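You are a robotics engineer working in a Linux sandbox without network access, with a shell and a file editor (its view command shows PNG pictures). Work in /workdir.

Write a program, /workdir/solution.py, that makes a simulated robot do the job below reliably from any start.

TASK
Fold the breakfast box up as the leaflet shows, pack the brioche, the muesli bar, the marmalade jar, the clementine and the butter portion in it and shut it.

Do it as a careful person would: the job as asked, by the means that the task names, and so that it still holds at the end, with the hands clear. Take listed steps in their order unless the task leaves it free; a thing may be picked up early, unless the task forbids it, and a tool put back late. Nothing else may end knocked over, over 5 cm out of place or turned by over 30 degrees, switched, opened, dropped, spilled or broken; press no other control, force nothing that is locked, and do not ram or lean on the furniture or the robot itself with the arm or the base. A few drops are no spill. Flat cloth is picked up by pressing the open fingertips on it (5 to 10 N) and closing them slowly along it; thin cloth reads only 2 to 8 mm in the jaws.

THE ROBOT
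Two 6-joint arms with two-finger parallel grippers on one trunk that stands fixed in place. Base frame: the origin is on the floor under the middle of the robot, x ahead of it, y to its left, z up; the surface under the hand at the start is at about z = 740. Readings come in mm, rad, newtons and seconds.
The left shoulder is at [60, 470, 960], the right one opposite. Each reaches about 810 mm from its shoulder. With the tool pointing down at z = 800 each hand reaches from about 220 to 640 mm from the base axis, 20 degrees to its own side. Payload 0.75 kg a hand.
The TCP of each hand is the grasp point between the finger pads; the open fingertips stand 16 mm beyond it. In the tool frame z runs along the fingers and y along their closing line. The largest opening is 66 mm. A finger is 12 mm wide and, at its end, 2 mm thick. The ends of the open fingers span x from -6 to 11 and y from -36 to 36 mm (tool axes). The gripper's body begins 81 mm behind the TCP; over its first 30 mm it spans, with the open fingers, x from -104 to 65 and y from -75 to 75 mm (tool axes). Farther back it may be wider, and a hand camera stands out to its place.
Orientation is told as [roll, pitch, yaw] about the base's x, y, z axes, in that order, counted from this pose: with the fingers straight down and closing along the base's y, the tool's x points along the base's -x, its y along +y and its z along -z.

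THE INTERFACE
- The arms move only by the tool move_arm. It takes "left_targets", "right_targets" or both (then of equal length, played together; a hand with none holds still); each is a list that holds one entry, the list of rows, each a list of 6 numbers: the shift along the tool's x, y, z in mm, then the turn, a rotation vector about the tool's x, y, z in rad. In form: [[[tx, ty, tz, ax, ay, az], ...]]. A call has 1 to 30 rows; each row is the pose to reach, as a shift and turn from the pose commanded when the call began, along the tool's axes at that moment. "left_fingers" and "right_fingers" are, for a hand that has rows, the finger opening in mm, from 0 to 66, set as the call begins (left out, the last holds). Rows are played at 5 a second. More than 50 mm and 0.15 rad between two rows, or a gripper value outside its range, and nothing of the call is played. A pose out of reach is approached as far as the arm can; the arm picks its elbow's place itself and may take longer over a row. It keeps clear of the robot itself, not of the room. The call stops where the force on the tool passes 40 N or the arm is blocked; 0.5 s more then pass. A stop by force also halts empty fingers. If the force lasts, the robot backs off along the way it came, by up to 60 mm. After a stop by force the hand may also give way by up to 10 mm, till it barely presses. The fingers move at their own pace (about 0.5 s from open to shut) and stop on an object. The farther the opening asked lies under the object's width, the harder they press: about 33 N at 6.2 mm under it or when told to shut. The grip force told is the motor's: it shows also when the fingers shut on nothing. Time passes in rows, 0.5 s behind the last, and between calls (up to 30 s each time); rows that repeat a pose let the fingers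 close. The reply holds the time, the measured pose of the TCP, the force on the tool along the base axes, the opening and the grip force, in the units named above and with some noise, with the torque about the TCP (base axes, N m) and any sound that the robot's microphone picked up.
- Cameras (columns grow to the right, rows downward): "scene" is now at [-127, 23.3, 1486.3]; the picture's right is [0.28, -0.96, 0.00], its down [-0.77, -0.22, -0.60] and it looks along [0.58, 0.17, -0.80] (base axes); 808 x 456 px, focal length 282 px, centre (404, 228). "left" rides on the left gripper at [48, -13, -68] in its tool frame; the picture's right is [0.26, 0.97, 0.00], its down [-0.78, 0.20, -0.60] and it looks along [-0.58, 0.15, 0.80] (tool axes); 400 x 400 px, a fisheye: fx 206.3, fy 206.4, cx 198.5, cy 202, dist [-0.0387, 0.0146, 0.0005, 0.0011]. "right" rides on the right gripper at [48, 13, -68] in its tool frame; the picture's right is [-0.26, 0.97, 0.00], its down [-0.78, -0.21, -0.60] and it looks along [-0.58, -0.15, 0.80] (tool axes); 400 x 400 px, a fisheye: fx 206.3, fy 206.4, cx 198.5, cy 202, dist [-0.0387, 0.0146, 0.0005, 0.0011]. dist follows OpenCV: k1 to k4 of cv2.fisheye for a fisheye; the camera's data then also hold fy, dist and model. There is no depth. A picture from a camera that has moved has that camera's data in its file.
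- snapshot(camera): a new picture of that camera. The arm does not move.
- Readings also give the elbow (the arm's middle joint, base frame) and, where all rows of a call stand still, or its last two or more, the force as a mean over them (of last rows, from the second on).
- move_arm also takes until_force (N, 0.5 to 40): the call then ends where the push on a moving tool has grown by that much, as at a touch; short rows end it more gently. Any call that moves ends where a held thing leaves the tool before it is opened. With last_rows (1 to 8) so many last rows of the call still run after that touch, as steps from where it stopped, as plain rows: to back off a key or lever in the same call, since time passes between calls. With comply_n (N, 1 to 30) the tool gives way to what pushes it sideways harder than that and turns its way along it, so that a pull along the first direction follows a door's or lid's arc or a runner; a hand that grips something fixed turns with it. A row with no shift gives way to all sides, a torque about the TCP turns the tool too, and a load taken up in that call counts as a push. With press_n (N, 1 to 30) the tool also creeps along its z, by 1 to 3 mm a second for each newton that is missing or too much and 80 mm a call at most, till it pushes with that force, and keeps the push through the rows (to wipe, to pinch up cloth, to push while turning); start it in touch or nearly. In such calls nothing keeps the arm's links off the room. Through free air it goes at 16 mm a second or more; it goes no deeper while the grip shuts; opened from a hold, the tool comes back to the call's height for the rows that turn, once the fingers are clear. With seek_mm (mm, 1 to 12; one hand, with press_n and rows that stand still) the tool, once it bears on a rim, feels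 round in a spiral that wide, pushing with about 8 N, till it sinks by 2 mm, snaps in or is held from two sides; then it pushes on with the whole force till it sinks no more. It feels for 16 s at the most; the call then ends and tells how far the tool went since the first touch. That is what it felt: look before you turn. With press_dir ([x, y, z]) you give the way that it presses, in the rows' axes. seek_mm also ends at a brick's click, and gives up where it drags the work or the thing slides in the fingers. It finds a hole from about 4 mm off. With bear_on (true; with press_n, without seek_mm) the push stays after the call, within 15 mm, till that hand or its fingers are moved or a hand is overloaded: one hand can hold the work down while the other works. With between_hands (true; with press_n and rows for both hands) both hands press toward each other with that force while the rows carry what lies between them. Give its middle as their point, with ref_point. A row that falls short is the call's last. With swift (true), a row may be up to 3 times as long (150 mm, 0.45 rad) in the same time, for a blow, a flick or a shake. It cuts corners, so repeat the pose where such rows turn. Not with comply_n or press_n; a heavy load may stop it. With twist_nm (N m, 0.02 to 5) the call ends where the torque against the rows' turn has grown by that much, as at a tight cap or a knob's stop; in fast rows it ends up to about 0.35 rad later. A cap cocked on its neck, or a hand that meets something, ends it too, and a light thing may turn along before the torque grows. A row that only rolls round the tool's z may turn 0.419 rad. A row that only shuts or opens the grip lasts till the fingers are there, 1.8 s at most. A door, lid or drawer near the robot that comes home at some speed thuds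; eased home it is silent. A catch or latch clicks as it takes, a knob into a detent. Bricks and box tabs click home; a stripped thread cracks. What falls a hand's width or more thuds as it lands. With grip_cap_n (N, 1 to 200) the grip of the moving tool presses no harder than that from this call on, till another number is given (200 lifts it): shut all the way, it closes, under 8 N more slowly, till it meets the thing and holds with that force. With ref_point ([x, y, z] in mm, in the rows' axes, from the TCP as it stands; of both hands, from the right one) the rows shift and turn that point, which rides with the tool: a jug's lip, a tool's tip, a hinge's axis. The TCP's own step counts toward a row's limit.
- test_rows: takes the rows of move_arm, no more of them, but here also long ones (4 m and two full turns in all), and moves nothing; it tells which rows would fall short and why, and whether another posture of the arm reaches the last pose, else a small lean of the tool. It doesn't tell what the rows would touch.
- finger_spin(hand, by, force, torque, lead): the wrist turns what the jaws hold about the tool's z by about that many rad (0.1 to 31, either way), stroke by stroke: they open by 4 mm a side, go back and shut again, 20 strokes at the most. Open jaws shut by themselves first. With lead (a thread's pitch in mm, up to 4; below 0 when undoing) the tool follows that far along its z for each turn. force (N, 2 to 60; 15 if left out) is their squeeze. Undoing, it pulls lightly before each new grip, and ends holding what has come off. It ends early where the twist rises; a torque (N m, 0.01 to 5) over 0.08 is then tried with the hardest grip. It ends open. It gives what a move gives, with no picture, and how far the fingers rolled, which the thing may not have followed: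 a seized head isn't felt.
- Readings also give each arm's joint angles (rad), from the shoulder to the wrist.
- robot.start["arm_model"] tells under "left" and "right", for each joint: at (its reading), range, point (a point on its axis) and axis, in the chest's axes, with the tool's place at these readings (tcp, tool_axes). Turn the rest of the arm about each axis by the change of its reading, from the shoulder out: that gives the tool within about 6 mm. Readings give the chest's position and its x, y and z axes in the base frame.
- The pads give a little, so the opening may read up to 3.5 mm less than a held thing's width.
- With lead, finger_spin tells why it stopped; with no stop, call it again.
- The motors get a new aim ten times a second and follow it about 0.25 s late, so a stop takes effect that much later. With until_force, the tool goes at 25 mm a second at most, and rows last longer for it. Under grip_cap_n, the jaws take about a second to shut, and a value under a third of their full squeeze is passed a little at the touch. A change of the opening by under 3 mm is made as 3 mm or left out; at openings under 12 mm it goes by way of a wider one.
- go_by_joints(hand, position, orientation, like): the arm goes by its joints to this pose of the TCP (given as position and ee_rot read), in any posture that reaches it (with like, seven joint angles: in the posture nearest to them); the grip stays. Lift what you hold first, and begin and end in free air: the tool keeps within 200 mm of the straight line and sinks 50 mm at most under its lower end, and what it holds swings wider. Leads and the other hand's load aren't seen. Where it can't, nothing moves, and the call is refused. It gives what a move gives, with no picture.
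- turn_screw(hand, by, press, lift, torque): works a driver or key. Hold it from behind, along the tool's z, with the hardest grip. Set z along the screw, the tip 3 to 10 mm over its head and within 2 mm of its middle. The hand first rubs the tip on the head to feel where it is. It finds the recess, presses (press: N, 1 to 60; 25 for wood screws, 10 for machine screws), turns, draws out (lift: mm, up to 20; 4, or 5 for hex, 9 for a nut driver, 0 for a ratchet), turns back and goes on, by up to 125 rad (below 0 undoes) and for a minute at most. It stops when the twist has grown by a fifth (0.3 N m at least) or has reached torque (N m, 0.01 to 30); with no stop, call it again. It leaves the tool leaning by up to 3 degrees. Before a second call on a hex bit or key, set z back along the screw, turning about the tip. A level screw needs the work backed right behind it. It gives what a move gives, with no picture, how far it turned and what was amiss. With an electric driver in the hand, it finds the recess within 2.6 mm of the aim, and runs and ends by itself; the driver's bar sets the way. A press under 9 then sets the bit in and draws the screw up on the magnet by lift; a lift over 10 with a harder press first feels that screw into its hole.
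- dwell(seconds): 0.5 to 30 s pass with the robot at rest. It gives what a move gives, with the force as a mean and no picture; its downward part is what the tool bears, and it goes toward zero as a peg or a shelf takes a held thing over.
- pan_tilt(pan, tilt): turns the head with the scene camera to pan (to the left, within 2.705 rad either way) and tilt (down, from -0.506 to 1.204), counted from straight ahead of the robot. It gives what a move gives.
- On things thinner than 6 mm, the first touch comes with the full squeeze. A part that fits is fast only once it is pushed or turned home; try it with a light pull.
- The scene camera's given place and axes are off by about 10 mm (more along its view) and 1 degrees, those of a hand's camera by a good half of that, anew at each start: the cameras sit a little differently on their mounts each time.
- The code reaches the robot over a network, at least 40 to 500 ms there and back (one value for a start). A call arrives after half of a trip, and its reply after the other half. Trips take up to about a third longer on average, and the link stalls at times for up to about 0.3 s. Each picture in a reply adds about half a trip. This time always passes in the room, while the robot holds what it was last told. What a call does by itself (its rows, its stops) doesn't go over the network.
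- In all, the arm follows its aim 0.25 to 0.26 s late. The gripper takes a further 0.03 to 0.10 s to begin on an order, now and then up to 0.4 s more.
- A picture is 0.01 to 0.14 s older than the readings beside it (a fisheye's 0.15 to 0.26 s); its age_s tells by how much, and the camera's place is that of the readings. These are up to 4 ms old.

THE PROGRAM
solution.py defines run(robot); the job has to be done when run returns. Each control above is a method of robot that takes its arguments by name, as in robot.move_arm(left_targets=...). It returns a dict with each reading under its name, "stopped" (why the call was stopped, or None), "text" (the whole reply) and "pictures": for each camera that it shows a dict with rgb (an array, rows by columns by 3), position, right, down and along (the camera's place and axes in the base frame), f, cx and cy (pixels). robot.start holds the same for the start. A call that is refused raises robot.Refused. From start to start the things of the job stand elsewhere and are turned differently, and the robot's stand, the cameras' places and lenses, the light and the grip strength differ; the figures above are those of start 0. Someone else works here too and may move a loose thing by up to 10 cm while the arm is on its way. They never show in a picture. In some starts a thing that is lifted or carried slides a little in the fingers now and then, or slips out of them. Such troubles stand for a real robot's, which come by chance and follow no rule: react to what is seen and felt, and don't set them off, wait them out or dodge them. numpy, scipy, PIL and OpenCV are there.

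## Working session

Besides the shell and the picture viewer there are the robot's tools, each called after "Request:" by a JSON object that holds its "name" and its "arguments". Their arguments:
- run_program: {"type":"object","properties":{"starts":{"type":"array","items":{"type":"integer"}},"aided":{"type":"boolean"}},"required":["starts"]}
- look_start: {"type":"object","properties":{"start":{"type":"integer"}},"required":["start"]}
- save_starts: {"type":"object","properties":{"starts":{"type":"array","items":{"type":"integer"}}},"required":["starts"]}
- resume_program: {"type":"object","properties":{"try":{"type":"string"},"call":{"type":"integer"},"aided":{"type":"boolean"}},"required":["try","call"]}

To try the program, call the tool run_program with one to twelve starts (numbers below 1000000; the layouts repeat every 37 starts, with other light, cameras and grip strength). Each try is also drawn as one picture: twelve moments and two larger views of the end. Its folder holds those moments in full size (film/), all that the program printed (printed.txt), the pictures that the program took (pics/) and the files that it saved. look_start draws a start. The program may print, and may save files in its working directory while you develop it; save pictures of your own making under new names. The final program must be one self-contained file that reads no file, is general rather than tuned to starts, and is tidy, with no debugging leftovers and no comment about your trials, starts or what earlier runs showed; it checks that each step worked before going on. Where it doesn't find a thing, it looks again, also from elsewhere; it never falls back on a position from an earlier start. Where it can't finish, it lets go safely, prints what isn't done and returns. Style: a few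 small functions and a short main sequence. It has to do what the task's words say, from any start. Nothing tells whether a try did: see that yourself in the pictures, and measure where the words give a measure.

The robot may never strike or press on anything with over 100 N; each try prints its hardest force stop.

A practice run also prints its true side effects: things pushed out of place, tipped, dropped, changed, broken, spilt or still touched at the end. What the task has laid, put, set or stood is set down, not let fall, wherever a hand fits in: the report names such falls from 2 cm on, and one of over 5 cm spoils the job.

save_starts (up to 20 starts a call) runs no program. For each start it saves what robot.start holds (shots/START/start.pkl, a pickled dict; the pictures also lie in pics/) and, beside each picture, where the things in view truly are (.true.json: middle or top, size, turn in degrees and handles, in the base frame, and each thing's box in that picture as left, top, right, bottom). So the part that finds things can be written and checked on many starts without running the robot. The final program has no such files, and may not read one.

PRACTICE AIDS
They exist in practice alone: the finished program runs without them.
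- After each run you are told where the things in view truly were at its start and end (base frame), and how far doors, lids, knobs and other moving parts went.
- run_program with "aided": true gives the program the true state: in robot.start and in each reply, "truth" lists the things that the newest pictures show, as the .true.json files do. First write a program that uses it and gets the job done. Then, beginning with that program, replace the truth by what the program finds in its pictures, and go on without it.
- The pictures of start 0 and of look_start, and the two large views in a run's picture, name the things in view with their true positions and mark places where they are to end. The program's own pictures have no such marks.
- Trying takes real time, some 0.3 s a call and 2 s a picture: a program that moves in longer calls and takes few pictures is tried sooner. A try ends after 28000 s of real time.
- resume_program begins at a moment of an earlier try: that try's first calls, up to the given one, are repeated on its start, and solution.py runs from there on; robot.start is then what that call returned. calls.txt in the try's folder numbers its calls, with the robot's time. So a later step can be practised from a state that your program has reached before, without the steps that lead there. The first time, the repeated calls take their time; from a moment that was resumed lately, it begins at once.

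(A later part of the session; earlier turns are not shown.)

```bash
cd /workdir && sed -n 620,1180p solution.py
```

```text
    """Points along the edges of all panels: the panel's number, the point, the way out of the panel, the edge's way."""
    rows = []
    for number, (*_, outline) in enumerate(PANELS.values()):
        corners = np.c_[outline, np.full(len(outline), CARD / 2)]
        for a, b in zip(corners, np.roll(corners, 1, 0)):
            out, n = np.cross(unit(b - a), UP), int(np.linalg.norm(b - a) / 5)
            out *= np.sign(out @ (a - corners.mean(0)))
            rows += [(number, a + (b - a) * t, out, unit(b - a)) for t in (np.arange(n) + 0.5) / max(n, 1)]
    return [np.array(column) for column in zip(*rows)]


RIM_PANEL, RIM_POINT, RIM_OUT, RIM_ALONG = rim_points()
HULLS = [ConvexHull(outline).equations for *_, outline in PANELS.values()]


def carried(frames, vectors, shift=1):
    return np.einsum("nij,nj->ni", frames[:, :3, :3], vectors) + shift * frames[:, :3, 3]


def first_hit(frames, eye, points):
    """How far along each line of sight the first panel is met, the point being at 1."""
    nearest = np.full(len(points), np.inf)
    for frame, hull in zip(frames, HULLS):
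        start, rays = apply(inv(frame), eye), (points - eye) @ frame[:3, :3]
        for z in (0.3, CARD - 0.3):
            t = (z - start[2]) / (rays[:, 2] + 1e-9)
            inside = ((start[:2] + rays[:, :2] * t[:, None]) @ hull[:, :2].T + hull[:, 2]).max(1) < 0
            nearest = np.where(inside & (t > 0), np.minimum(nearest, t), nearest)
    return nearest


def contours(box, view):
    """The box's edges as a view shows them: panels, places in these, places, ways out, and which have no card behind."""
    frames, eye = box.frames(), view.frame[:3, 3]
    own = frames[RIM_PANEL]
    outs = unit(np.cross(carried(own, RIM_POINT) - eye, carried(own, RIM_ALONG, 0)))
    outs *= np.sign((outs * carried(own, RIM_OUT, 0)).sum(1, keepdims=True))
    local = RIM_POINT + UP * CARD / 2 * np.sign((outs * own[:, :3, 2]).sum(1, keepdims=True))
    points = carried(own, local)
    distance = np.linalg.norm(points - eye, axis=1, keepdims=True)
    beside = np.concatenate([points + outs * d for d in (0.5, 4.5, 4.5 + 2 * distance / view.lens["f"])])
    depth = (first_hit(frames, eye, beside).reshape(3, -1).min(0) - 1) * distance[:, 0]
    free = depth > 20
    return RIM_PANEL[free], local[free], points[free], outs[free], np.isinf(depth[free])


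def match_card(view, box, reach):
    """Finds the box's edges within so many pixels of where they should be; also gives the panels of those it misses."""
    panels, local, points, outs, outermost = contours(box, view)
    pixels, colours, normals = view.profiles(points, outs, reach)
    total, blue = colours.sum(-1), colours[..., 2]
    brown = (colours[..., 0] - blue) / (total + 10)
    fitting = np.where(outermost[:, None], brown[:, :-16] - brown[:, 16:] > 0.06, np.minimum(brown[:, :-16], brown[:, 16:]) > 0.11)
    found, clear = strongest((blue[:, 12:-4] - blue[:, 4:-12]) * fitting * (total[:, 16:] > 120), pixels, 6)
    hidden = ((total < 230) & (brown < 0.11)).any(1)
    return panels[clear], local[clear], found[clear], normals[clear], panels[~clear & ~hidden & outermost]


def misfit(view, frame, points, found, normals):
    return ((view.project(points, frame) - found) * normals).sum(1)


def solve(errors, x, spreads, scale):
    """Robust least squares in pixels; each parameter is expected within its spread of 0."""
    for _ in range(4):
        r = errors(x)
        J = np.array([(errors(x + d) - r) * 100 for d in np.eye(len(x)) / 100]).T
        weights = 1 / (scale ** 2 + r ** 2)
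        x = x - np.linalg.solve(J.T * weights @ J + np.diag(spreads ** -2.0), J.T * weights @ r + x / spreads ** 2)
    return x


def find_blank(view):
    """The frame of the flat blank in a view of the whole table, and how well it stands out."""
    *_, points, outs, _ = contours(Box(np.eye(4)), View(view.lens, pose((0, 0, 800))))
    brown = cv2.GaussianBlur(view.brown, (0, 0), 2)

    def score(places):
        inner, outer = (sample(brown, view.project(spread(places, (points + d * outs)[::6]))) for d in (-14, 14))
        return np.clip(inner - outer, -0.3, 0.3).mean(1)
    place, best = search(score, (430, -120, 0), (250, 450, 78), (22, 22, 6))
    return lying(place), best


def find_leaflet(view):
    """The frame at the foot of the leaflet, from its ten brown drawings."""
    def on_sheet(*rows):
        return np.array([(s * 0.5, y, s * 0.866) for s, ys in rows for y in ys])
    columns = (-154, -51, 51, 154)
    drawings = on_sheet((50, (-120, -102, -84, 84, 102, 120)), (146, columns), (233, columns))
    gaps = on_sheet((50, (-185, -20, 20, 185)), (100, columns), (192, columns), (280, columns))
    brown = cv2.GaussianBlur(view.brown, (0, 0), 2)

    def score(places):
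        inner, outer = (sample(brown, view.project(spread(places, points))) for points in (drawings, gaps))
        paper = np.median(outer, 1, keepdims=True)
        return np.minimum(inner - paper, 0.4).mean(1) - np.abs(outer - paper).mean(1)
    return lying(search(score, (700, -150, 0), (250, 600, 30), (20, 20, 6))[0])


def find_table(view):
    """The frame at the near right corner of the table."""
    depth, width = TABLE_SIZE
    sides = [((150, width, 0), (depth - 30, width, 0), (0, 1, 0)), ((150, 0, 0), (depth - 30, 0, 0), (0, -1, 0)),
             ((depth, 30, 0), (depth, width - 30, 0), (1.5, 0, 0))]
    tone = cv2.GaussianBlur(view.tone, (0, 0), 1.5)

    def score(places):
        inner, outer = (sample(tone, view.project(spread(places, np.concatenate(
            [np.linspace(a, b, 16) + d * np.array(out) for a, b, out in sides])))) for d in (-14, 10))
        return np.sqrt(np.minimum(np.abs(inner - outer).max(-1), 0.4)).mean(1)
    return lying(search(score, (200, -850, 0), (170, 350, 16), (17, 14, 2))[0])


def find_mount(arm, shots):
    """Roughly how far a hand's camera sits off its place, from the fingers in its pictures."""
    def score(shifts):
        total, mount = 0, MOUNTS[arm.name]
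        for view, _, opening in shots:
            points, along = finger_points(opening)
            outs = unit(np.cross(along, points - mount[:3, 3]))
            inner, outer = (sample(view.tone, view.project(points + d * outs - shifts[:, None], mount)) for d in (-1, 1))
            total = total + np.clip((outer - inner).mean(-1), -0.5, 0.6).mean(1)
        return total
    return search(score, (0, 0, 0), (15, 15, 15), (1.5, 1.5, 1.5), 2)[0]


def calibrate(scene, blank, shots):
    """Fits the blank, the head camera and each arm's joint offsets and camera to the outlines of card and fingers."""
    given = scene.frame

    def adopt(x):
        scene.frame = given @ nudge(x[3:9])
        for arm, part in zip(shots, x[9:].reshape(-1, 12)):
            arm.offsets, mount = part[:6] / 200, MOUNTS[arm.name]
            arm.mount = pose(mount[:3, 3] + part[6:9], nudge(part[6:])[:3, :3] @ mount[:3, :3])
            for view, q, _ in shots[arm]:
                view.frame = arm.forward(q + arm.offsets) @ arm.mount
        return Box(lying(place_of(blank) + x[:3]))

    def errors(x):
        frame = adopt(x).frame
        return np.concatenate([misfit(view, None, apply(frame, local), *rest) for view, (_, local, *rest, _) in cards] +
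                              [misfit(view, arm.mount, *match) for arm, view, match in fingers])

    views = [scene] + [shot[0] for arm in shots for shot in shots[arm]]
    x = np.concatenate([np.zeros(9)] + [np.r_[np.zeros(6), find_mount(arm, shots[arm]), 0, 0, 0] for arm in shots])
    spreads = np.array([20, 20, 2, 10, 10, 15, 3, 3, 3] + [4, 3, 3, 9, 9, 9, 5, 5, 5, 1.5, 1.5, 1.5] * len(shots))
    for reach in (45, 35, 25, 16, 10, 6, 4, 3, 3):
        box = adopt(x)
        cards = [(view, match_card(view, box, min(reach, 8) if view is scene else reach)) for view in views]
        fingers = [(arm, view, match_fingers(view, arm.mount, opening, min(reach - 1, 6)))
                   for arm in shots for view, _, opening in shots[arm]]
        x = solve(errors, x, spreads, reach / 6)
    return adopt(x)


def shift_box(box, views, span):
    """The box moved, within this span, to where its outline stands out best."""
    rims = []
    for view in views:
        *_, points, outs, outermost = contours(box, view)
        rims.append([apply(inv(box.frame), (points + d * outs)[outermost][::5]) for d in (-7, 7)])

    def score(places):
        total = 0
        for view, rim in zip(views, rims):
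            inner, outer = (view.project(spread(places, points)) for points in rim)
            step = np.clip(sample(view.brown, inner) - sample(view.brown, outer), -0.3, 0.3)
            total = total + (step * (sample(view.rgb[..., 2], outer) > 70)).sum(1)
        return total
    return Box(lying(search(score, place_of(box.frame), (span, span, span / 4), (9, 9, 3), 2)[0]), box.angles)


def fit_box(box, views, doubts, reaches):
    """Fits the box's place and its doubtful creases (degrees) to its edges, sought within these reaches (mm)."""
    def model(x):
        return Box(lying(place_of(box.frame) + x[:3]), box.angles).folded({n: box.angles[n] + d for n, d in zip(doubts, x[6:])})

    def errors(x):
        frames = model(x).frames()
        return np.concatenate([misfit(view, pose(x[3:6] * view.distant) @ view.frame, carried(frames[panels], local), found, normals)
                               / (1 + view.distant) for view, (panels, local, found, normals, _) in zip(views, matches)])

    x = np.zeros(6 + len(doubts))
    for reach in reaches:
        matches = [match_card(view, model(x), max(3, reach * (0.35 if view.distant else 1.3))) for view in views]
        x = solve(errors, x, np.array([20, 20, 5, 1, 1, 1, *doubts.values()], float), max(0.5, reach / 6))
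    return model(x)


def support(box, views):
    """For each panel, how many points of its edges are seen in their place and how many are not."""
    seen, missed, frames = np.zeros(len(PANELS)), np.zeros(len(PANELS)), box.frames()
    for view in views:
        panels, local, found, normals, others = match_card(view, box, 3)
        close = np.exp(-(misfit(view, None, carried(frames[panels], local), found, normals) / 3) ** 2)
        np.add.at(seen, panels, close)
        np.add.at(missed, others, 1)
    return seen, missed


def likeliest(boxes, views):
    """The first of these boxes, unless another fits the views clearly better."""
    return max(boxes, key=lambda box: np.subtract(*support(box, views)).sum() + 4 * (box is boxes[0]))


def track(box, views, ranges):
    """The box as a hand's and the head's views show it; ranges name creases that may be anywhere between two angles."""
    fits = []
    for span in (0, 54, 135):
        fits.append(fit_box(shift_box(box, views[-1:], span), views[-1:], {}, (12, 6, 3)))
        seen, missed = support(fits[-1], views[-1:])
        if seen.sum() > max(150, 6 * missed.sum()):
            break
    box, doubts = likeliest(fits, views), {name: 1 for name in ("far", "near", "back") if box.angles[name] > 10}
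    for name, (low, high) in ranges.items():
        box = likeliest([box] + [box.folded({name: angle}) for angle in np.arange(low, high, 4)], views)
        if low <= box.angles[name] <= high:
            doubts[name] = 10
    return fit_box(box, views, doubts, (6, 3, 2))


def track_lid(box, view):
    """The box as the head sees it when its lid may be shut, ajar or sprung open."""
    box = fit_box(box.folded({"back": 88, "lid": 92, "flap": 82}), [view], {}, (12, 6, 3))
    lids = [(88, 76)] + [(back, lid) for back in range(30, 64, 3) for lid in range(28, 64, 3)]
    return likeliest([box] + [box.folded({"back": back, "lid": lid}) for back, lid in lids], [view])


def likeness(view, colours):
    """How much each pixel looks like one of these colours, from 0 to 1."""
    table = sample(view.tone, view.project(grid(range(220, 700, 12), range(-200, 400, 12), [TABLE])))
    red, green, blue = np.moveaxis(view.tone - np.median(table[table[:, 2] >= np.sort(table[:, 2])[-50] - 0.2], 0), -1, 0)
    ratios = ((red - green) + 1j * (green - blue))[..., None] / np.array(colours)
    alike = np.interp(np.abs(ratios), (0.3, 0.7, 1.5, 2.6), (0, 1, 1, 0)) * np.exp(-(ratios.imag * np.abs(colours) / 0.11) ** 2)
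    return (alike * (ratios.real > 0)).max(-1).astype(np.float32) * (view.rgb.max(-1) > 60)


def find_food(food, view, vacant, middle, span):
    """The frame at which a food shows best in a vacant part of the table, and how well it does, from 0 to 1."""
    patches = []
    for slab, colours in food.patches:
        points = grid(*(np.linspace(-1, 1, 5 + side // 5) * (side / 2 + 9) for side in slab[:2]), [0])
        weights = np.clip(-slab_gap(points, *slab) / 4, -1, 1)
        patches.append((likeness(view, colours), points + UP * slab[2], weights / weights[weights > 0].sum()))

    def score(places):
        fits = [sample(image, view.project(spread(places, points))) @ weights for image, points, weights in patches]
        return np.maximum(fits, 0).prod(0) ** (1 / len(fits)) * vacant(lying(places)[:, :3, 3])
    place, best = search(score, (*middle, 0), (span, span, 0 if food.round else 90), (13, 13, 20), 4)
    return lying(place), best


# ---------------------------------------------------------------- plans: paths of a hand, given the box

def outward(name):
    """The signs of x and y in the part of the blank where this panel's crease lies."""
    return np.sign(PANELS[name][1])


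def turning(box, name, hand, angles):
    return np.array([box.crease(name) @ bent(a) @ hand for a in angles])


def plan_slide(box):
    return np.array([box.frame @ pose((0, -70, CARD), DOWN)])


def plan_lift_ear(ear):
    """One fingertip stands at the ear's crease, the other takes its end by the edge, and the hand rolls."""
    x, y = outward(ear)
    return lambda box: turning(box, ear, across((28, -25 * x * y, 0.5), 3), range(0, 53, 4))


def plan_lever(ear):
    """The lifted ear, taken across its width, is the lever that gets its side off the table."""
    x, y = outward(ear)
    return lambda box: turning(box, PANELS[ear][0], across((29.4, 123 * x * y, 5.5)), range(0, 57, 4))


def plan_roll_side(side):
    """One fingertip stands in the crease, the other finger lies against the side's edge, and the hand rolls."""
    return lambda box: turning(box, side, across((29 * np.cos(box.angles[side] * DEG) - 1, 0, 2.5)), range(0, 51, 5))


def plan_fold(name, hand, start, end):
    return lambda box: turning(box, name, hand, np.linspace(box.angles[name] if start is None else start, end, 25))


def plan_hold(name, hand):
    return lambda box: turning(box, name, hand, [box.angles[name]])


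def plan_side(side):
    """The box is lifted on the way, so that a bent ear can pass the panel under it."""
    lifts = [pose(UP * z) for z in np.interp(np.linspace(88, 145, 25), (92, 120, 129, 136), (0, 10, 10, 0))]
    return lambda box: lifts @ plan_fold(side, gripping(36, 0, 180), 88, 145)(box)


def plan_ear(ear):
    x, y = outward(ear)
    return plan_fold(ear, gripping(34, -40 * x * y, 90 * x * y), None, 150)


# ---------------------------------------------------------------- handling the box

def arrive(job, arm, plan, opening, back=60, flip=None, look=True):
    """Brings a hand before the start of a plan, looks at the box from there and gives the path as it then is."""
    if flip is None:
        flip = FLIPS[np.argmax(job.room.eases(arm, plan(job.box)))]
    job.body.travel(arm, backed(plan(job.box)[0] @ flip, back), opening)
    if look:
        job.look(arm)
    return plan(job.box) @ flip


def take_panel(job, arm, plan, flip=None, ranges={}):
    """Grips a panel by its faces at the start of a plan and gives the path."""
    for _ in range(3):
        path = arrive(job, arm, plan, 32, flip=flip)
        if job.body.move(arm, [backed(path[0], 30), path[0]], 12):
            job.body.grip(arm, 0, rows=1)
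        if 1.0 < arm.opening < 14:
            return path
        let_go(job, arm, 32)
        job.look(arm, ranges)
    raise Trouble("the fingers find no card")


def let_go(job, arm, opening=26, back=60):
    job.body.withdraw(arm, [arm.aim, arm.aim, backed(arm.aim, back)], 15, opening)


def look_back(job, arm, ranges={}):
    """Looks at the box from a hand that has let go of it. If it hangs on a fingertip, it is lowered and rocked free."""
    box, clear = job.box, arm.aim
    for rock in (12, 16, 20):
        if job.look(arm, ranges):
            return
        job.body.move(arm, [raised(clear, -35) @ pose(R=ry(a * rock * DEG)) for a in (0, 1, -1, 1, -1, 0)] + [clear], 10)
        job.box = box
    job.look(arm, ranges)


def place_box(job, tasks, handles, turns=range(-42, 29, 7), later={}):
    """Moves the box, by the best of these handles, to where the arms can do these tasks and later folds have room."""
    body, room, arm = job.body, job.room, job.body.right
    job.locate_food([job.view()])
    for _ in range(3):
        eases = [room.ease(arm, plan(job.box)) for plan in handles]
        plans = [plan for plan, ease in zip(handles, eases) if ease >= min(0.2, max(eases))]
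        goal = room.best_frame(job.box, tasks + [(arm, *plans)], turns, later)
        clear_way(job, room.swept(job.box, goal, tasks))
        if np.allclose(goal, job.box.frame):
            return
        way = np.array([blend(job.box.frame, goal, t) for t in np.linspace(0, 1, 12)]) @ inv(job.box.frame)
        eases = [room.eases(arm, way @ plan(job.box)[0]) for plan in plans]
        best = np.argmax([min(e.max(), 1) for e in eases])
        hand = handles[plans[best]](job, arm, plans[best], FLIPS[np.argmax(eases[best])])[0]
        lift, force = (0, -8 * UP) if plans[best] is plan_slide else (2, 0 * UP)
        body.move(arm, [(raised(blend(job.box.frame, goal, t) @ inv(job.box.frame) @ hand, lift), force)
                        for t in np.linspace(0, 1, 6)], 10)
        job.box.frame = goal
        let_go(job, arm, min(66, arm.opening + 22))
        look_back(job, arm)


def press_blank(job, arm, plan, flip):
    path = arrive(job, arm, plan, 50, flip=flip)
    job.body.move(arm, [backed(path[0], 15), path[0]], 10)
    return path


def lift_ear(job, ear):
    body, arm, press = job.body, job.body.right, -13 * UP
    for _ in range(6):
        path = arrive(job, arm, plan_lift_ear(ear), 66)
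        crease = job.box.crease(ear)
        landing = pose(crease[:3, 0] * 3) @ path[0]
        body.move(arm, [raised(landing, 10)], free=True)
        body.move(arm, [landing, (landing, -4 * UP)], 4)
        path = raised(path, np.clip(arm.tip[2, 3] - landing[2, 3], -3, 4))
        rocking = [pose(-crease[:3, 0]) @ turn(path[0, :3, 3], crease[:3, 1], -a * DEG) @ path[0] for a in np.linspace(0.5, 3, 9)]
        body.move(arm, [(rocking[0], press)], 4)
        smooth = body.move(arm, [(T, press) for T in rocking], 4, 30, grip_cap_n=5)
        smooth &= body.move(arm, [(raised(T, i / 6), press * min(1, 1.6 - i / 10)) for i, T in enumerate(path[1:])], 4)
        job.box.angles[ear] = 24 if arm.opening > 40 else 3
        body.wait(2)
        body.withdraw(arm, [raised(arm.aim, z) for z in (4, 6, 8)] + [raised(path[-5], 60)], 15, 66)
        look_back(job, arm, {ear: (0, 45)})
        if job.box.angles[ear] > 16:
            return
        press = press - UP * (2 if smooth else -3)
    raise Trouble(f"the {ear} doesn't come off the table")


def take_ear(job, arm, plan, flip=None):
    """Grips a lifted ear across its width at the start of a plan and gives the path."""
    for _ in range(3):
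        path = arrive(job, arm, plan, 66, 70, flip)
        job.body.move(arm, [backed(path[0], 45), path[0]], 10)
        job.body.grip(arm, 30, 14, rows=4)
        if arm.opening > 36:
            return path
        let_go(job, arm, 66)
    raise Trouble("the fingers find no ear")


def lever_side(job, ear):
    body, arm, side = job.body, job.body.right, PANELS[ear][0]
    for _ in range(4):
        if job.box.angles[ear] <= 16:
            lift_ear(job, ear)
        place_box(job, [(arm, plan_roll_side(side)), (arm, plan_side(side))], {plan_lever(ear): take_ear})
        path = take_ear(job, arm, plan_lever(ear))
        body.move(arm, [(T, -3 * UP) for T in path], 6)
        body.wait(3)
        job.box.angles[side] = 27
        away = raised(backed(path[-1], 3), 2)
        body.withdraw(arm, [away] * 4 + [backed(away, 45), backed(path[4], 80)], 12, 66)
        look_back(job, arm, {side: (0, 45), ear: (-10, 45)})
        if job.box.angles[side] > 14:
            return
    raise Trouble(f"the {side} side doesn't come off the table")


def flatten_ear(job, ear):
    """Pushes the lever back in line with its side, where it won't jam."""
    body, arm, (x, y) = job.body, job.body.right, outward(ear)
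    R = (job.box.crease(PANELS[ear][0]) @ across((0, 0, 0), -15))[:3, :3]
    path = arrive(job, arm, lambda box: np.array([pose(apply(box.crease(ear) @ bent(a), (45, -22 * x * y, 1.5)), R)
                                                  for a in (45, 20, -8)]), 0, 20, look=False)
    body.move(arm, list(path), 6)
    body.wait(2)
    body.withdraw(arm, [path[0], backed(path[0], 40)], 30)
    job.box.angles[ear] = 6


def roll_side(job, side):
    body, arm = job.body, job.body.right
    for _ in range(6):
        angle, span = job.box.angles[side], 58 * np.cos(job.box.angles[side] * DEG)
        if angle > 46:
            return
        path = arrive(job, arm, plan_roll_side(side), min(66, span + 16), 75)
        body.move(arm, [backed(path[0], 15), (path[0], -3 * UP)], 8)
        body.grip(arm, span - 5, 12)
        body.move(arm, [(T, -6 * UP) for T in path], 5)
        body.wait(3)
        job.box.angles[side] = rest = 0.62 * (angle + 41)
        body.move(arm, list(path[max(1, round((rest - angle) / 5)):][::-1]), 8)
        let_go(job, arm, min(66, span + 16), 75)
        look_back(job, arm, {side: (10, 70)})
    raise Trouble(f"the {side} side doesn't come up")


def crease_side(job, side):
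    """Bends a side far inward and holds it there, so that it springs back to about upright."""
    body, arm = job.body, job.body.right
    for enough in (81, 79, 75):
        roll_side(job, side)
        path = arrive(job, arm, plan_side(side), 52)
        start = pose(apply(job.box.crease(side) @ bent(job.box.angles[side]), (36, 0, 0)), path[0, :3, :3])
        body.move(arm, [backed(start, 40), start], 12)
        body.move(arm, [blend(start, path[0], t) for t in np.linspace(0, 1, 7)], 12, 0, grip_cap_n=10)
        body.grip(arm, 0, rows=1)
        if body.move(arm, [(T, -2 * max(0, i - 20) * UP) for i, T in enumerate(path)], 10):
            body.wait(5)
        body.move(arm, list(path[::-2]), 10)
        let_go(job, arm)
        job.box.angles.update({side: 86, side + " front ear": -5, side + " back ear": -5})
        job.look(arm, {side: (40, 100)})
        if job.box.angles[side] > enough:
            return
    raise Trouble(f"the {side} side doesn't stay up")


def side_handles(*sides):
    return {plan_hold(side, gripping(38, 0, 180)): take_panel for side in sides}


def raise_side(job, ears):
    """Raises the side that has the handiest of these ears, or the one that is already begun."""
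    def merit(ear):
        begun = max(job.box.angles[ear], job.box.angles[PANELS[ear][0]]) > 14
        return begun, min(1, job.room.ease(job.body.right, plan_lift_ear(ear)(job.box)))
    ear = max(ears, key=merit)
    side = PANELS[ear][0]
    if job.box.angles[side] <= 14:
        lever_side(job, ear)
        flatten_ear(job, ear)
    crease_side(job, side)
    job.creased.append(side)


def raise_sides(job):
    arm = job.body.right
    if max(job.box.angles.values()) <= 14:
        place_box(job, [(arm, *map(plan_lift_ear, EARS))], {plan_slide: press_blank}, place_of(job.box.frame)[2:])
    if not job.creased:
        raise_side(job, EARS)
    second = "far" if "near" in job.creased else "near"
    ears = [ear for ear in EARS if second in ear]
    place_box(job, [(arm, *map(plan_lift_ear, ears)), (arm, *map(plan_lever, ears)), (arm, plan_roll_side(second)),
                    (arm, plan_side(second))], side_handles(*job.creased))
    raise_side(job, ears)


def plan_pin(box):
    """The left fingertips come down on the end of the blank."""
    return np.array([box.crease("front") @ across((100, 0, z), 48) @ pose(R=rz(90 * DEG)) for z in (15, 5)])


def crease_panel(job, name, plan, seconds, rest):
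    """Overbends a panel and holds it, so that it springs back to about this angle."""
    body, arm = job.body, job.body.right
    if name in job.creased:
        return
    for _ in range(3):
        path = take_panel(job, arm, plan, ranges={name: (-12, 92)})
        held = body.move(arm, list(path), 12)
        if held:
            body.wait(seconds)
            body.move(arm, list(path[round(14 * (1 - max(0, job.box.angles[name]) / rest)):][::-1]), 12)
            held = arm.opening > 1.0
        job.box.angles[name] = rest
        let_go(job, arm)
        if held:
            return job.creased.append(name)
        job.look(arm, {name: (-12, 92)})
    raise Trouble(f"the {name} doesn't stay folded")


def fold_ears(job):
    body, left, right = job.body, job.body.left, job.body.right
    place_box(job, [(left, plan_pin)] + [(right, plan_ear(ear)) for ear in EARS], side_handles("near", "far"))
    body.retire(right)
    pin = arrive(job, left, plan_pin, 50, 40, look=False)
    body.move(left, [*pin, (pin[1], -9 * UP)], 10)
    for ear in EARS:
        crease_panel(job, ear, plan_ear(ear), 4, 87)
    let_go(job, left, 50, 90)
    body.retire(left)


# ---------------------------------------------------------------- the front wall

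LATCHED = {"front": 90, "top": 90, "inner": 90, "far": 89, "near": 89, "far front ear": 90, "near front ear": 90}
SPRUNG = [{"front": front, "top": 43 * set_in, "inner": 69 * set_in, "far": 85, "near": 85, "far front ear": 86, "near front ear": 86}
          for front, set_in in grid(range(0, 61, 5), np.linspace(0, 1, 5))]


def rocked(box, angle):
    """The box with its front lifted, while the end of its lid stays on the table."""
    return Box(box.frame @ turn(np.array([0, -388, 0]), (1, 0, 0), angle * DEG), box.angles)


def ploughing(box, front, over, opening):
    """The left hand and its force where one fingertip has raised the front wall and bent the inner wall over."""
    tip = (-2, 0, 58) + apply(bent(90 + over / 2), (6.9, 0, 0)) + apply(bent(90 + over), (35, 0, -1.5))
```

```bash
cd /workdir && sed -n 1180,1740p solution.py
```

```text
    tip = (-2, 0, 58) + apply(bent(90 + over / 2), (6.9, 0, 0)) + apply(bent(90 + over), (35, 0, -1.5))
    force = -np.interp(over, (0, 18, 45, 70, 126), (1.5, 3, 2, 0.5, 0)), 0, -np.interp(over, (0, 60, 126), (0, 4, 7))
    lean, crease = np.interp(front + over, (24, 90, 180, 216, 250), (46, 42, 18, 4, -6)), box.crease("front")
    hand = across(apply(bent(front - 90), tip + (0, 50, 0)), lean, -np.interp(lean, (0, 15, 30, 45), (38, 33, 22, 5)))
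    return crease @ hand @ pose((0, opening / 2, 0)), (crease @ bent(front - 90))[:3, :3] @ force


def plan_plough(box):
    return np.array([ploughing(box, min(a, 90), max(0, a - 90), 50 * (a > 80))[0] for a in range(24, 241, 12)])


def plan_steady(box):
    """The right hand rocks the box by its near side, sets it down and holds that side all but upright."""
    return np.array([rocked(box, rock).crease("near") @ bent(lean) @ gripping(38, 65, 195)
                     for rock, lean in ((0, box.angles["near"]), (8, 72), (1, 76), (0, 86))])


def plan_press(y):
    """The right fingertips come down on the ridge of the doubled wall, the lower one near its inner edge."""
    R = ry(-3 * DEG) @ rz(13 * DEG) @ rx(-3 * DEG) @ DOWN
    return lambda box: np.array([box.crease("front") @ pose((-2, y, z), R) for z in (80, 63)])


def roll_front(job):
    """Raises the front wall, rolls the inner wall over the ears and pinches both. Gives the left hand's pose."""
    body, left, right = job.body, job.body.left, job.body.right
    steady = take_panel(job, right, plan_steady)
    box, flip = job.box, FLIPS[np.argmax(job.room.eases(left, plan_plough(job.box)))]
    front, over = max(24, box.angles["front"] - 12), max(0, box.angles["top"] + box.angles["inner"] - 25)
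    body.move(right, [steady[1 if front < 30 else 3]], 10)
    start = ploughing(box, front, over, 62 * (over > 0))[0] @ flip
    body.travel(left, backed(start, 50), 62 * (over > 0))
    body.move(left, [start], 10)
    body.move(right, [steady[2 if front < 30 else 3]], 6)
    stages = [([(a, over) for a in np.linspace(front, 82, 10)], 62 * (over > 0))]
    for low, high, opening in ((0, 80, 62), (80, 115, 50), (115, 140, 40), (140, 160, 28)):
        stages.append(([(90, max(a, over)) for a in range(low, high, 4)], opening))
    for angles, opening in stages:
        pushes = [(T @ flip, force) for T, force in (ploughing(box, *a, opening) for a in angles)]
        holds = [(steady[3], -7 * UP - force * (1, 1, 0)) for _, force in pushes]
        body.together({left: pushes, right: holds}, 5, {left: opening})
    for _ in range(4):
        hold = box.crease("front") @ across((1 - left.opening / 2, 50, 24), 0, -38) @ flip
        body.move(left, [(hold, -5 * UP)] * 8, 5, 0)
    return hold


def bear_down(body, arm, T, reading):
    """Presses down at a pose ever harder, till the force reads this much. Tells whether the hand stayed on."""
    force = 8
    for rows in (2, 2, 2, 2, 4, 12):
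        stopped = not body.move(arm, [(T, -force * UP)] * rows, 4)
        if arm.tip[2, 3] < T[2, 3] - 15:
            return False
        if stopped:
            break
        force += np.clip(0.6 * (reading - np.linalg.norm(arm.force)), 0, 12)
    return True


def reach_ridge(job, y):
    above, ridge = arrive(job, job.body.right, plan_press(y), 30, 25)
    job.body.move(job.body.right, [above], 5, free=True)
    return ridge


def seat_front(job, y):
    """Presses the latched wall home and keeps it there a while, so that it stays."""
    for _ in range(3):
        ridge = reach_ridge(job, y)
        pressed = bear_down(job.body, job.body.right, ridge, 30)
        job.body.withdraw(job.body.right, [ridge, backed(ridge, 60)])
        if pressed:
            return


def latch_front(job, hold):
    """Presses the ridge down while the left fingers keep the walls together. Tells whether the tabs clicked."""
    body, left, right = job.body, job.body.left, job.body.right
    job.box, body.clicked = job.box.folded(LATCHED), False
    ridge = reach_ridge(job, -75)
    for _ in range(4):
        body.move(left, [hold] * 6, 5, 0, grip_cap_n=6)
        if not bear_down(body, right, ridge, 34):
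            body.withdraw(right, [ridge, backed(ridge, 40)])
            ridge = reach_ridge(job, -75)
            continue
        body.grip(left, 13, rows=15)
        if body.clicked:
            break
    body.withdraw(left, [hold] * 3 + [raised(backed(hold, 60), 25)], 10, 24)
    body.retire(left)
    body.withdraw(right, [ridge, backed(ridge, 60)])
    return body.clicked


def front_holds(job, pinched):
    """Looks whether the front wall is latched, which it can only be after a pinch, or how far it has sprung open."""
    views = [job.view(job.body.right), job.view()]
    latched = track(job.box.folded(LATCHED), views, {})
    job.box = likeliest([latched] * pinched + [latched.folded(angles) for angles in SPRUNG], views)
    return job.box.angles["front"] > 80


def fold_front(job):
    left, right = job.body.left, job.body.right
    for _ in range(3):
        place_box(job, [(left, plan_plough), (right, plan_steady), (right, plan_press(-75)), (right, plan_press(40))],
                  side_handles("far", "near"))
        hold = roll_front(job)
        pinched = 6 < left.opening < 14
        let_go(job, right)
        if pinched and latch_front(job, hold):
            seat_front(job, 40)
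            seat_front(job, -40)
        else:
            let_go(job, left, 66, 80)
            job.body.retire(left)
        if front_holds(job, pinched):
            return
        job.look(right, {"near": (50, 95), "inner": (-40, 100), "front": (0, 90)})
    raise Trouble("the front wall doesn't latch")


# ---------------------------------------------------------------- the back wall and the lid

def plan_hold_front(y, heading):
    return plan_hold("front", pose((0, 0, 3.5)) @ gripping(30, y, heading))


def plan_tip_back(box):
    """The tray is tipped onto its back wall, which the table keeps flat."""
    crease, hand = box.crease("back"), plan_hold_front(0, 180)(box)[0]
    return np.array([crease @ bent(-a) @ inv(crease) @ hand for a in np.linspace(0, 92, 20)])


def plan_wing(wing):
    x = outward(wing)[0]
    return plan_fold(wing, gripping(37, -54 * x, 105 * x), None, 172)


def plan_flap(box):
    """The lid is lowered while its flap is bent, so that the hand can follow."""
    stages = np.linspace((box.angles["back"], box.angles["flap"]), (28, 135), 25)
    return np.array([box.folded({"back": back}).crease("flap") @ bent(a) @ gripping(30, 0, 160) for back, a in stages])


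FRONT_HANDLES = {plan_hold_front(0, heading): take_panel for heading in (180, 205)}
FRONT_HOLDS = [plan_hold_front(20, heading) for heading in (205, 218)]


def raise_back(job):
    body, arm = job.body, job.body.right
    for _ in range(3):
        place_box(job, [(arm, plan_tip_back)], FRONT_HANDLES, later={"back": 15})
        path = take_panel(job, arm, plan_tip_back)
        body.move(arm, [(T, -UP * max(0, i - 13)) for i, T in enumerate(path)], 20)
        body.wait(15)
        body.move(arm, list(path[::-1]), 20)
        job.box.angles["back"] = 30
        let_go(job, arm, 40)
        job.look(arm, {"back": (0, 60)})
        if job.box.angles["back"] > 20:
            return
    raise Trouble("the back wall doesn't come up")


def fold_lid_edges(job):
    body, left, right = job.body, job.body.left, job.body.right
    wings = [(wing, plan_wing(wing), 8, 89) for wing in ("near wing", "far wing")]
    for name, plan, seconds, rest in wings + [("flap", plan_flap, 5, 79)]:
        if name in job.creased:
            continue
        place_box(job, [(left, *FRONT_HOLDS), (right, plan)], FRONT_HANDLES)
        body.retire(right)
        hold = take_panel(job, left, job.room.easiest(job.box, left, *FRONT_HOLDS))[0]
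        body.move(left, [(hold, -8 * UP)])
        crease_panel(job, name, plan, seconds, rest)
        let_go(job, left, 40)
        body.retire(left)


def pushing_lid(box, angle):
    """The right hand and its force where it has turned the lid this far from flat."""
    back, reach = min(angle, 90), np.interp(angle, (30, 90, 110, 125, 150), (150, 110, 60, 60, 120))
    p = apply(bent(back), (58, 0, 0)) + apply(bent(angle), (reach, 0, -1.5))
    force = np.interp(angle, (30, 90, 110), (0, 2, 4)) * bent(angle)[:3, 2]
    crease = box.crease("back")
    return crease @ across(p, np.interp(angle, (30, 90, 150), (82, 45, 0))), crease[:3, :3] @ force


def plan_shut(box):
    return np.array([pushing_lid(box, angle)[0] for angle in range(25, 181, 5)])


def plan_tuck(box):
    """The left fingertips stop the tray, rise before the flap, push it in and go down with it."""
    return np.array([box.crease("front") @ across((x, 0, z), 58) @ pose(R=rz(90 * DEG))
                     for x, z in ((4, 45), (30, 55), (30, 118), (0, 113), (-29, 102), (-21, 74))])


def push_lid(job):
    """The right hand pushes the lid over, and the left one tucks the flap in as it comes down."""
    body, left, right = job.body, job.body.left, job.body.right
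    tuck = arrive(job, left, plan_tuck, 20)
    body.move(left, tuck[:1], 10)
    flip = FLIPS[np.argmax(job.room.eases(right, plan_shut(job.box)))]
    arrive(job, right, plan_shut, 0, flip=flip, look=False)

    def pushes(*angles):
        return [(T @ flip, force) for T, force in (pushing_lid(job.box, angle) for angle in angles)]
    body.move(right, pushes(*range(25, 154, 4)), 12)
    body.move(left, tuck[1:-1], 8)
    body.together({left: tuck[-1:], right: pushes(167)}, 4)
    body.withdraw(left, [backed(tuck[-1], 60)], 10)
    if body.move(right, pushes(170), 4) and right.tip[2, 3] < right.aim[2, 3] + 2:
        home = pushes(180)[0][0]
        body.move(right, pushes(177) + [(home, -8 * UP)] * 8, 4)
    body.withdraw(right, [right.aim, raised(right.aim, 80)], 10)


def shut_lid(job):
    body = job.body
    for _ in range(4):
        place_box(job, [(body.right, plan_shut), (body.left, plan_tuck)], FRONT_HANDLES)
        body.retire(body.right)
        push_lid(job)
        body.retire(body.right)
        body.retire(body.left)
        job.box = track_lid(job.box, job.view())
        if job.box.angles["lid"] > 85:
            return
    raise Trouble("the lid doesn't stay shut")


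# ---------------------------------------------------------------- packing

FINGER = ((0, 2, -6, 6), (-12, 7, -10, 8), (-24, 12, -15, 10), (-39, 19, -21, 12), (-55, 24, -26, 14))   # z, thickness, x from, to


def grasps(food, skew=False):
    """Hands that grip a food, in its frame, the widths that they grip and how awkward they are."""
    yaws = range(0, 180, 15) if food.round else (0, 90) if food.slab[0] < 50 else (0,)
    ways = grid(yaws, range(-48, 49, 6), [0] if food.round else (-14, -7, 0, 7, 14), [0], [0])
    if skew and not food.round:
        ways = grid(yaws, range(-48, 49, 12), (-14, 0, 14), (-17, 0, 17), np.array([-0.3, 0, 0.3]) * (food.slab[0] - 30))
    yaw, pitch, roll, askew, shift = ways.T
    widths = np.where(yaw == 90, *food.slab[:2])
    heights = np.maximum(food.grip_height, 3 + (widths / 2 + 6) * np.abs(roll) * DEG)
    turns = Rotation.from_euler("ZYX", np.c_[yaw + askew, pitch, roll] * DEG).as_matrix()
    hands = np.array([pose((x, 0, z + 8), R @ DOWN) for x, z, R in zip(shift, heights, turns)])
    return backed(hands, -8), widths, np.abs(ways[:, 1:]) @ (1 / 150, 1 / 50, 1 / 150, 1 / 250)


def tray_gap(box, points):
    """How far points lie outside the space between the walls, with the back wall still leaning out."""
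    return slab_gap(apply(inv(box.frame), points) + (0, 12, 0), 200, 200, np.inf, 2)


def handling(job, arm, food, frames, hands, widths, awkwardness):
    """How well an arm can hold a food at each of these frames, for each way round of the hand and each grasp."""
    poses, others = frames[:, None] @ hands, [other for other in job.room.food if other is not food]
    fingers = np.array([[(x, s * (width / 2 + 4 + y), z, 1) for z, thickness, *xs in FINGER for x in xs
                         for y in (0, thickness) for s in (-1, 1)] + list(HAND.T) for width in widths])
    scores = []
    for flip, ease in zip(FLIPS, job.room.eases(arm, np.stack([raised(poses, 40), poses], -3), False)):
        points = fingers @ np.swapaxes((poses @ flip)[..., :3, :], -1, -2)
        gap = tray_gap(job.box, points)
        gap = np.maximum(np.where(tray_gap(job.box, poses[..., None, :3, 3]) < 0, -gap, gap - 10), points[..., 2] - TABLE - 62)
        gap = np.minimum(gap, nearest(others, points)).min(-1)
        scores.append(np.minimum(np.minimum(ease * 1.5, 1 - awkwardness), 0.6 + 0.4 * np.tanh(gap / 8) - awkwardness / 2))
    return np.array(scores)


def best_transfer(job, food, arms, targets, skew=False):
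    """The best way to take a food to one of these frames: score, arm, grasp, width and frame."""
    hands, widths, _ = ways = grasps(food, skew)
    scores = np.array([handling(job, arm, food, np.array([food.frame, *targets]), *ways) for arm in arms])
    scores = np.minimum(scores[:, :, :1], scores[:, :, 1:]) + 0.1 * (scores[:, :, :1] + scores[:, :, 1:])
    arm, flip, target, grasp = best = np.unravel_index(scores.argmax(), scores.shape)
    return scores[best], arms[arm], hands[grasp] @ FLIPS[flip], widths[grasp], targets[target]


def slots(job, food):
    x, y, angle = food.slot
    return [job.box.frame @ pose((x, y, CARD), rz((angle + a) * DEG)) for a in range(0, 360, 30 if food.round else 180)]


def plan_stopover(job, food, arms, taken, onward):
    """Like best_transfer: to a place on the table, clear of these points, where the onward arm can take it again."""
    places = grid(range(280, 541, 20), range(-120, 301, 20), range(0, 360, 30))
    outline = spread(places, grid(*(np.linspace(-side / 2, side / 2, 4) for side in food.slab[:2]), [5]))
    x, y, _ = np.moveaxis(apply(inv(job.room.table), outline), -1, 0)
    clear = KDTree(taken[:, :2]).query(outline[..., :2], distance_upper_bound=150)[0].clip(0, 150)
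    others = nearest([other for other in job.room.food if other is not food], outline)
    gap = np.min([clear - 10, others, x - 10, TABLE_SIZE[1] - 15 - y, job.room.gap(outline)], (0, 2))
    upright = np.array([pose(UP * food.grip_height, DOWN)]), [food.slab[1]], 0
    reach = {arm: handling(job, arm, food, lying(places), *upright).max((0, 2)) for arm in {*arms, onward}}
    plans = []
    for arm in arms:
        worth = np.min([reach[arm] + 0.3, reach[onward], gap / 15], 0) + (gap + clear.min(1)) / 1500 - 10 * (gap < 2)
        targets = list(lying(places)[np.argsort(worth)[-24:]])
        plain = best_transfer(job, food, [arm], targets)
        plans.append(plain if plain[0] > 0.3 else best_transfer(job, food, [arm], targets[::2], True))
    return max(plans, key=lambda plan: plan[0])


def plan_packing(job, food, arms):
    """Like best_transfer: to the box if that can be done, which adds 2 to the score, else to a stopover."""
    direct = best_transfer(job, food, arms, slots(job, food))
    if direct[0] > (0.1 if food.fetched else 0.55):
        return direct[0] + 2, *direct[1:]
    return plan_stopover(job, food, arms, job.box.points(), job.body.right)


def swivel(job, food):
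    """Pushes one end of a food that no hand can grip, so that it comes to point at the nearer shoulder."""
    body, (length, width, *_) = job.body, food.slab
    arm = min(body.arms, key=lambda arm: np.linalg.norm(food.frame[:3, 3] - arm.shoulder))
    x, y, _ = np.sign(apply(inv(food.frame), arm.shoulder))
    pushes = [np.array([reaching(arm, apply(food.frame, (end * x * length * 0.3, -end * y * (width / 2 + d), 9)), tilt) @ flip
                        for d in (28, -20)]) for end in (1, -1) for tilt in (20, 35, 48) for flip in FLIPS]
    eases = np.minimum(job.room.eases(arm, np.array(pushes), False)[0], 0.6)
    if eases.max() < 0:
        return
    start, end = pushes[eases.argmax()]
    body.travel(arm, raised(start, 60), 0)
    body.move(arm, [start, end, blend(end, start, 0.2), raised(blend(end, start, 0.2), 70)], 8)
    body.retire(arm)


def carry(job, arm, food, start, end):
    """Carries a gripped food, high enough even if it slides to the fingertips. Tells whether it is still held."""
    line, others = np.linspace(start[:3, 3], end[:3, 3], 16), [other for other in job.room.food if other is not food]
    reach = food.slab[0] / 2 + 30
    obstacle = 68 if tray_gap(job.box, line).min() < reach else 42 if nearest(others, line).min() < reach else 0
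    height = max(15, obstacle + food.slab[2] - food.grip_height)
    turns = [arm.tip_at(q)[:3, :3] for q in np.linspace(*(arm.joints_for(raised(T, height)) for T in (start, end)), 16)]
    way = [pose(p + UP * height, R) for p, R in zip(line, turns)]
    held, before = arm.opening - 12, job.box.frame
    if not job.body.move(arm, way, 12, free=True, holding=True):
        return False
    if tray_gap(job.box, line[-1]) < 0:
        job.look(arm)
        end = job.box.frame @ inv(before) @ end
    return job.body.move(arm, [raised(end, height), raised(end, 6), end], 6, holding=True) and arm.opening > held


def close_in(job, food, arm, planner):
    """Brings a hand over a food till its camera sees it there. Tells whether it does."""
    height, others = 80, [other for other in job.room.food if other is not food]
    for _ in range(4):
        expected = food.frame[:3, 3]
        job.body.travel(arm, raised(food.frame @ planner(job, food, [arm])[2], height), 66)
        if not job.seek(food, job.view(arm), others, expected[:2], 120):
            height += 35
        elif np.linalg.norm(food.frame[:3, 3] - expected) < 25:
            return True
    return False


def transfer(job, food, arm, planner):
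    """Takes a food to where the planner wants it. Gives the plan's score, or 0 if the food didn't get there."""
    body = job.body
    if not close_in(job, food, arm, planner):
        return 0
    score, _, hand, width, target = planner(job, food, [arm])
    if score < 0.05:
        return 0
    start, end = food.frame @ hand, target @ hand
    body.swing(arm, [arm.joints_for(raised(start, 70))], min(66, width + 18))
    body.move(arm, [raised(start, 12), start], 6)
    body.grip(arm, 0, food.squeeze, 10)
    arrived = arm.opening > width - 18 and carry(job, arm, food, start, raised(end @ inv(start) @ arm.tip, 1.5))
    if arrived:
        food.frame = target
    food.left_in_tray = tray_gap(job.box, arm.tip[:3, 3]) < 15
    body.withdraw(arm, [arm.aim] * 3 + [raised(arm.aim, 80)], 8, min(66, arm.opening + 10))
    return score * arrived


def clear_way(job, taken):
    """Sets aside the food that lies where the box or the hands are about to go, at these points."""
    body, planner = job.body, partial(plan_stopover, taken=taken, onward=job.body.left)
    for _ in range(8):
        foods = [food for food in job.room.loose if nearest([food], taken).min() < 8]
        plans = {food: planner(job, food, body.arms) for food in foods}
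        food = max(plans, key=lambda food: plans[food][0], default=None)
        if food is None or plans[food][0] < 0.1:
            return
        arm = plans[food][1]
        body.retire(body.left if arm is body.right else body.right)
        transfer(job, food, arm, planner)
        body.retire(arm)
        job.locate_food([job.view()])


def plan_corners(box):
    return np.array([box.frame @ pose((x, y, 10), rz(45 * DEG) @ DOWN) for x, y in ((60, -50), (60, 50), (-40, 50), (-60, 190))])


def lies_outside(job, food):
    view = job.view()
    job.box = track(job.box, [view], {})
    return job.seek(food, view, [other for other in job.room.loose if other is not food])


def pack(job):
    body = job.body
    place_box(job, [(body.right, plan_corners)], FRONT_HANDLES)
    body.retire(body.right)
    for _ in range(24):
        job.box = track(job.box, [job.view()], {})
        plans = {food: plan_packing(job, food, body.arms) for food in job.locate_food(job.overviews())}
        for food in job.room.loose:
            food.packed = food.left_in_tray and food not in plans
        if not plans:
            break
        food = max(plans, key=lambda food: plans[food][0] - food.misses - tray_gap(job.box, food.frame[:3, 3]) / 1000)
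        score, arm, *_ = plans[food]
        if score < 0.1:
            swivel(job, food)
        else:
            score = transfer(job, food, arm, plan_packing)
            body.retire(arm)
            food.fetched, food.packed = food.fetched or score > 0, score > 2 and not lies_outside(job, food)
        food.misses += score < 0.1
    if job.room.loose:
        raise Trouble("not packed: " + ", ".join(food.name for food in job.room.loose))


# ---------------------------------------------------------------- the job

def outlooks(arm, target):
    """Varied poses of a hand, well above the table, from which its camera sees the target."""
    way = (target - arm.shoulder)[:2]
    far = np.clip(np.linalg.norm(way) - 30, 420, 610)
    for radius, swing, height, tilt, roll in ((280, 0, 290, (far - 400) / 7, 0), (far - 40, 14, 200, 20, -85),
                                              (far, 0, 110, 25, -20), (far - 40, -12, 200, 20, 60), (far, 0, 230, 45, 145)):
        p = arm.shoulder[:2] + radius * rz(swing * DEG)[:2, :2] @ unit(way)
        yield reaching(arm, (min(p[0], 460), p[1], TABLE + height), tilt) @ pose(R=rz(-roll * DEG))


class Job:
    """The robot and what it knows of the room and the box."""

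    def __init__(self, robot):
        self.body, self.room, self.box, self.head, self.creased = Body(robot), None, None, None, []

    def view(self, arm=None):
        if arm is None:
            return View(self.body.picture("scene"), self.head)
        self.body.wait(0.5)
        return View(self.body.picture(arm.name), arm.forward(arm.q + arm.offsets) @ arm.mount)

    def look(self, arm, ranges={}):
        """Finds the box in the views of a hand and the head. Tells whether it is seen to lie on the table."""
        views = [self.view(arm), self.view()]
        self.box = track(self.box, views, ranges)
        seen, missed = support(self.box, views)
        return missed.sum() < 0.85 * seen.sum()

    def seek(self, food, view, others, middle=(480, 80), span=400):
        """Looks for a food on the table, where the box and these others aren't. Tells whether it is seen."""
        def vacant(points):
            (x, y, _), eye = apply(inv(self.room.table), points).T, view.frame[:3, 3]
            around = (points + grid((-15, 15), (-15, 15), [food.slab[2] / 2])[:, None]).reshape(-1, 3)
            card = np.sort(first_hit(self.box.frames(), eye, around).reshape(4, -1), 0)[1]
            in_sight = np.isinf(card) & (self.room.gap(np.linspace(points, eye, 16)).min(0) > 0)
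            return in_sight & (x > 0) & (x < TABLE_SIZE[0]) & (y < TABLE_SIZE[1]) & (nearest(others, points) > 8)
        frame, clearness = find_food(food, view, vacant, middle, span)
        seen = clearness > (0.38 if food.left_in_tray else 0.28)
        if seen:
            food.frame = frame
        return seen

    def locate_food(self, views):
        """Finds the food that isn't packed yet in as many of these views as it takes."""
        found = []
        for view in views:
            for food in self.room.loose:
                if food not in found and self.seek(food, view, found):
                    found.append(food)
            if len(found) == len(self.room.loose):
                break
        return found

    def overviews(self):
        """Views of the table: by the head, and then by the hands from ever new places."""
        yield self.view()
        for arm, target in ((self.body.left, (350, 100, TABLE)), (self.body.right, (500, -100, TABLE))):
            for T in outlooks(arm, target):
                self.body.travel(arm, raised(T, 40), 66)
                view = self.view(arm)
                self.body.retire(arm)
                yield view

    def survey(self):
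        body = self.body
        body.play({arm: arm.swing([drawn_up(arm.goal), drawn_up(np.eye(6)[0] * 0.15)]) for arm in body.arms}, free=True)
        for pan in (-0.1, -0.5, 0.3):
            body.robot.pan_tilt(pan=pan, tilt=0.85)
            body.wait(0.5)
            scene = self.view()
            blank, clearness = find_blank(scene)
            if clearness > 0.12:
                break
        else:
            raise Trouble("the blank is not to be seen")
        shots = {arm: [] for arm in body.arms}
        for arm in body.arms:
            for T in outlooks(arm, apply(blank, (0, 40, 0))):
                body.swing(arm, [arm.joints_for(T)], 66)
                shots[arm].append((self.view(arm), arm.q, arm.opening))
            body.retire(arm)
        self.box = calibrate(scene, blank, shots)
        self.head, self.room = scene.frame, Room(find_leaflet(scene), find_table(scene))
        views = [scene] + [shot[0] for arm in shots for shot in shots[arm]]
        moved = separation(track(self.box, [self.view()], {}).frame, self.box.frame)[0] > 10
        if moved or min(support(self.box, [view])[0].sum() for view in views) < 40:
            raise Trouble("the pictures don't agree on where the blank lies")
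        self.locate_food(views)


def stand_clear(job):
    """Lets go with both hands and takes them away, twice over in case one is in the other's way."""
    for arm in job.body.arms[::-1] * 2:
        with suppress(Trouble, job.body.robot.Refused):
            if arm.tip[2, 3] < TABLE + 200:
                let_go(job, arm, min(66, arm.opening + 22))
            job.body.retire(arm)


def attempt(job, step, tries=3):
    """Does a step, beginning anew where it has got to if there is trouble. Tells whether it is done."""
    for _ in range(tries):
        try:
            step(job)
            return True
        except (Trouble, job.body.robot.Refused) as trouble:
            print("Trouble:", trouble)
        stand_clear(job)
        if job.box:
            job.box = track(job.box, [job.view()], {})
    return False


STEPS = (("find the box and the food", Job.survey), ("fold the sides up", raise_sides), ("fold the ears in", fold_ears),
         ("fold and latch the front wall", fold_front), ("fold the back wall up", raise_back),
         ("fold the lid's wings and flap", fold_lid_edges), ("pack the food", pack), ("shut the lid", shut_lid))


def run(robot):
    job = Job(robot)
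    for done, (_, step) in enumerate(STEPS):
        if not attempt(job, step):
            print("Not done:", "; ".join(what for what, _ in STEPS[done:]))
            return
    print("The box is folded, packed and shut.")
```

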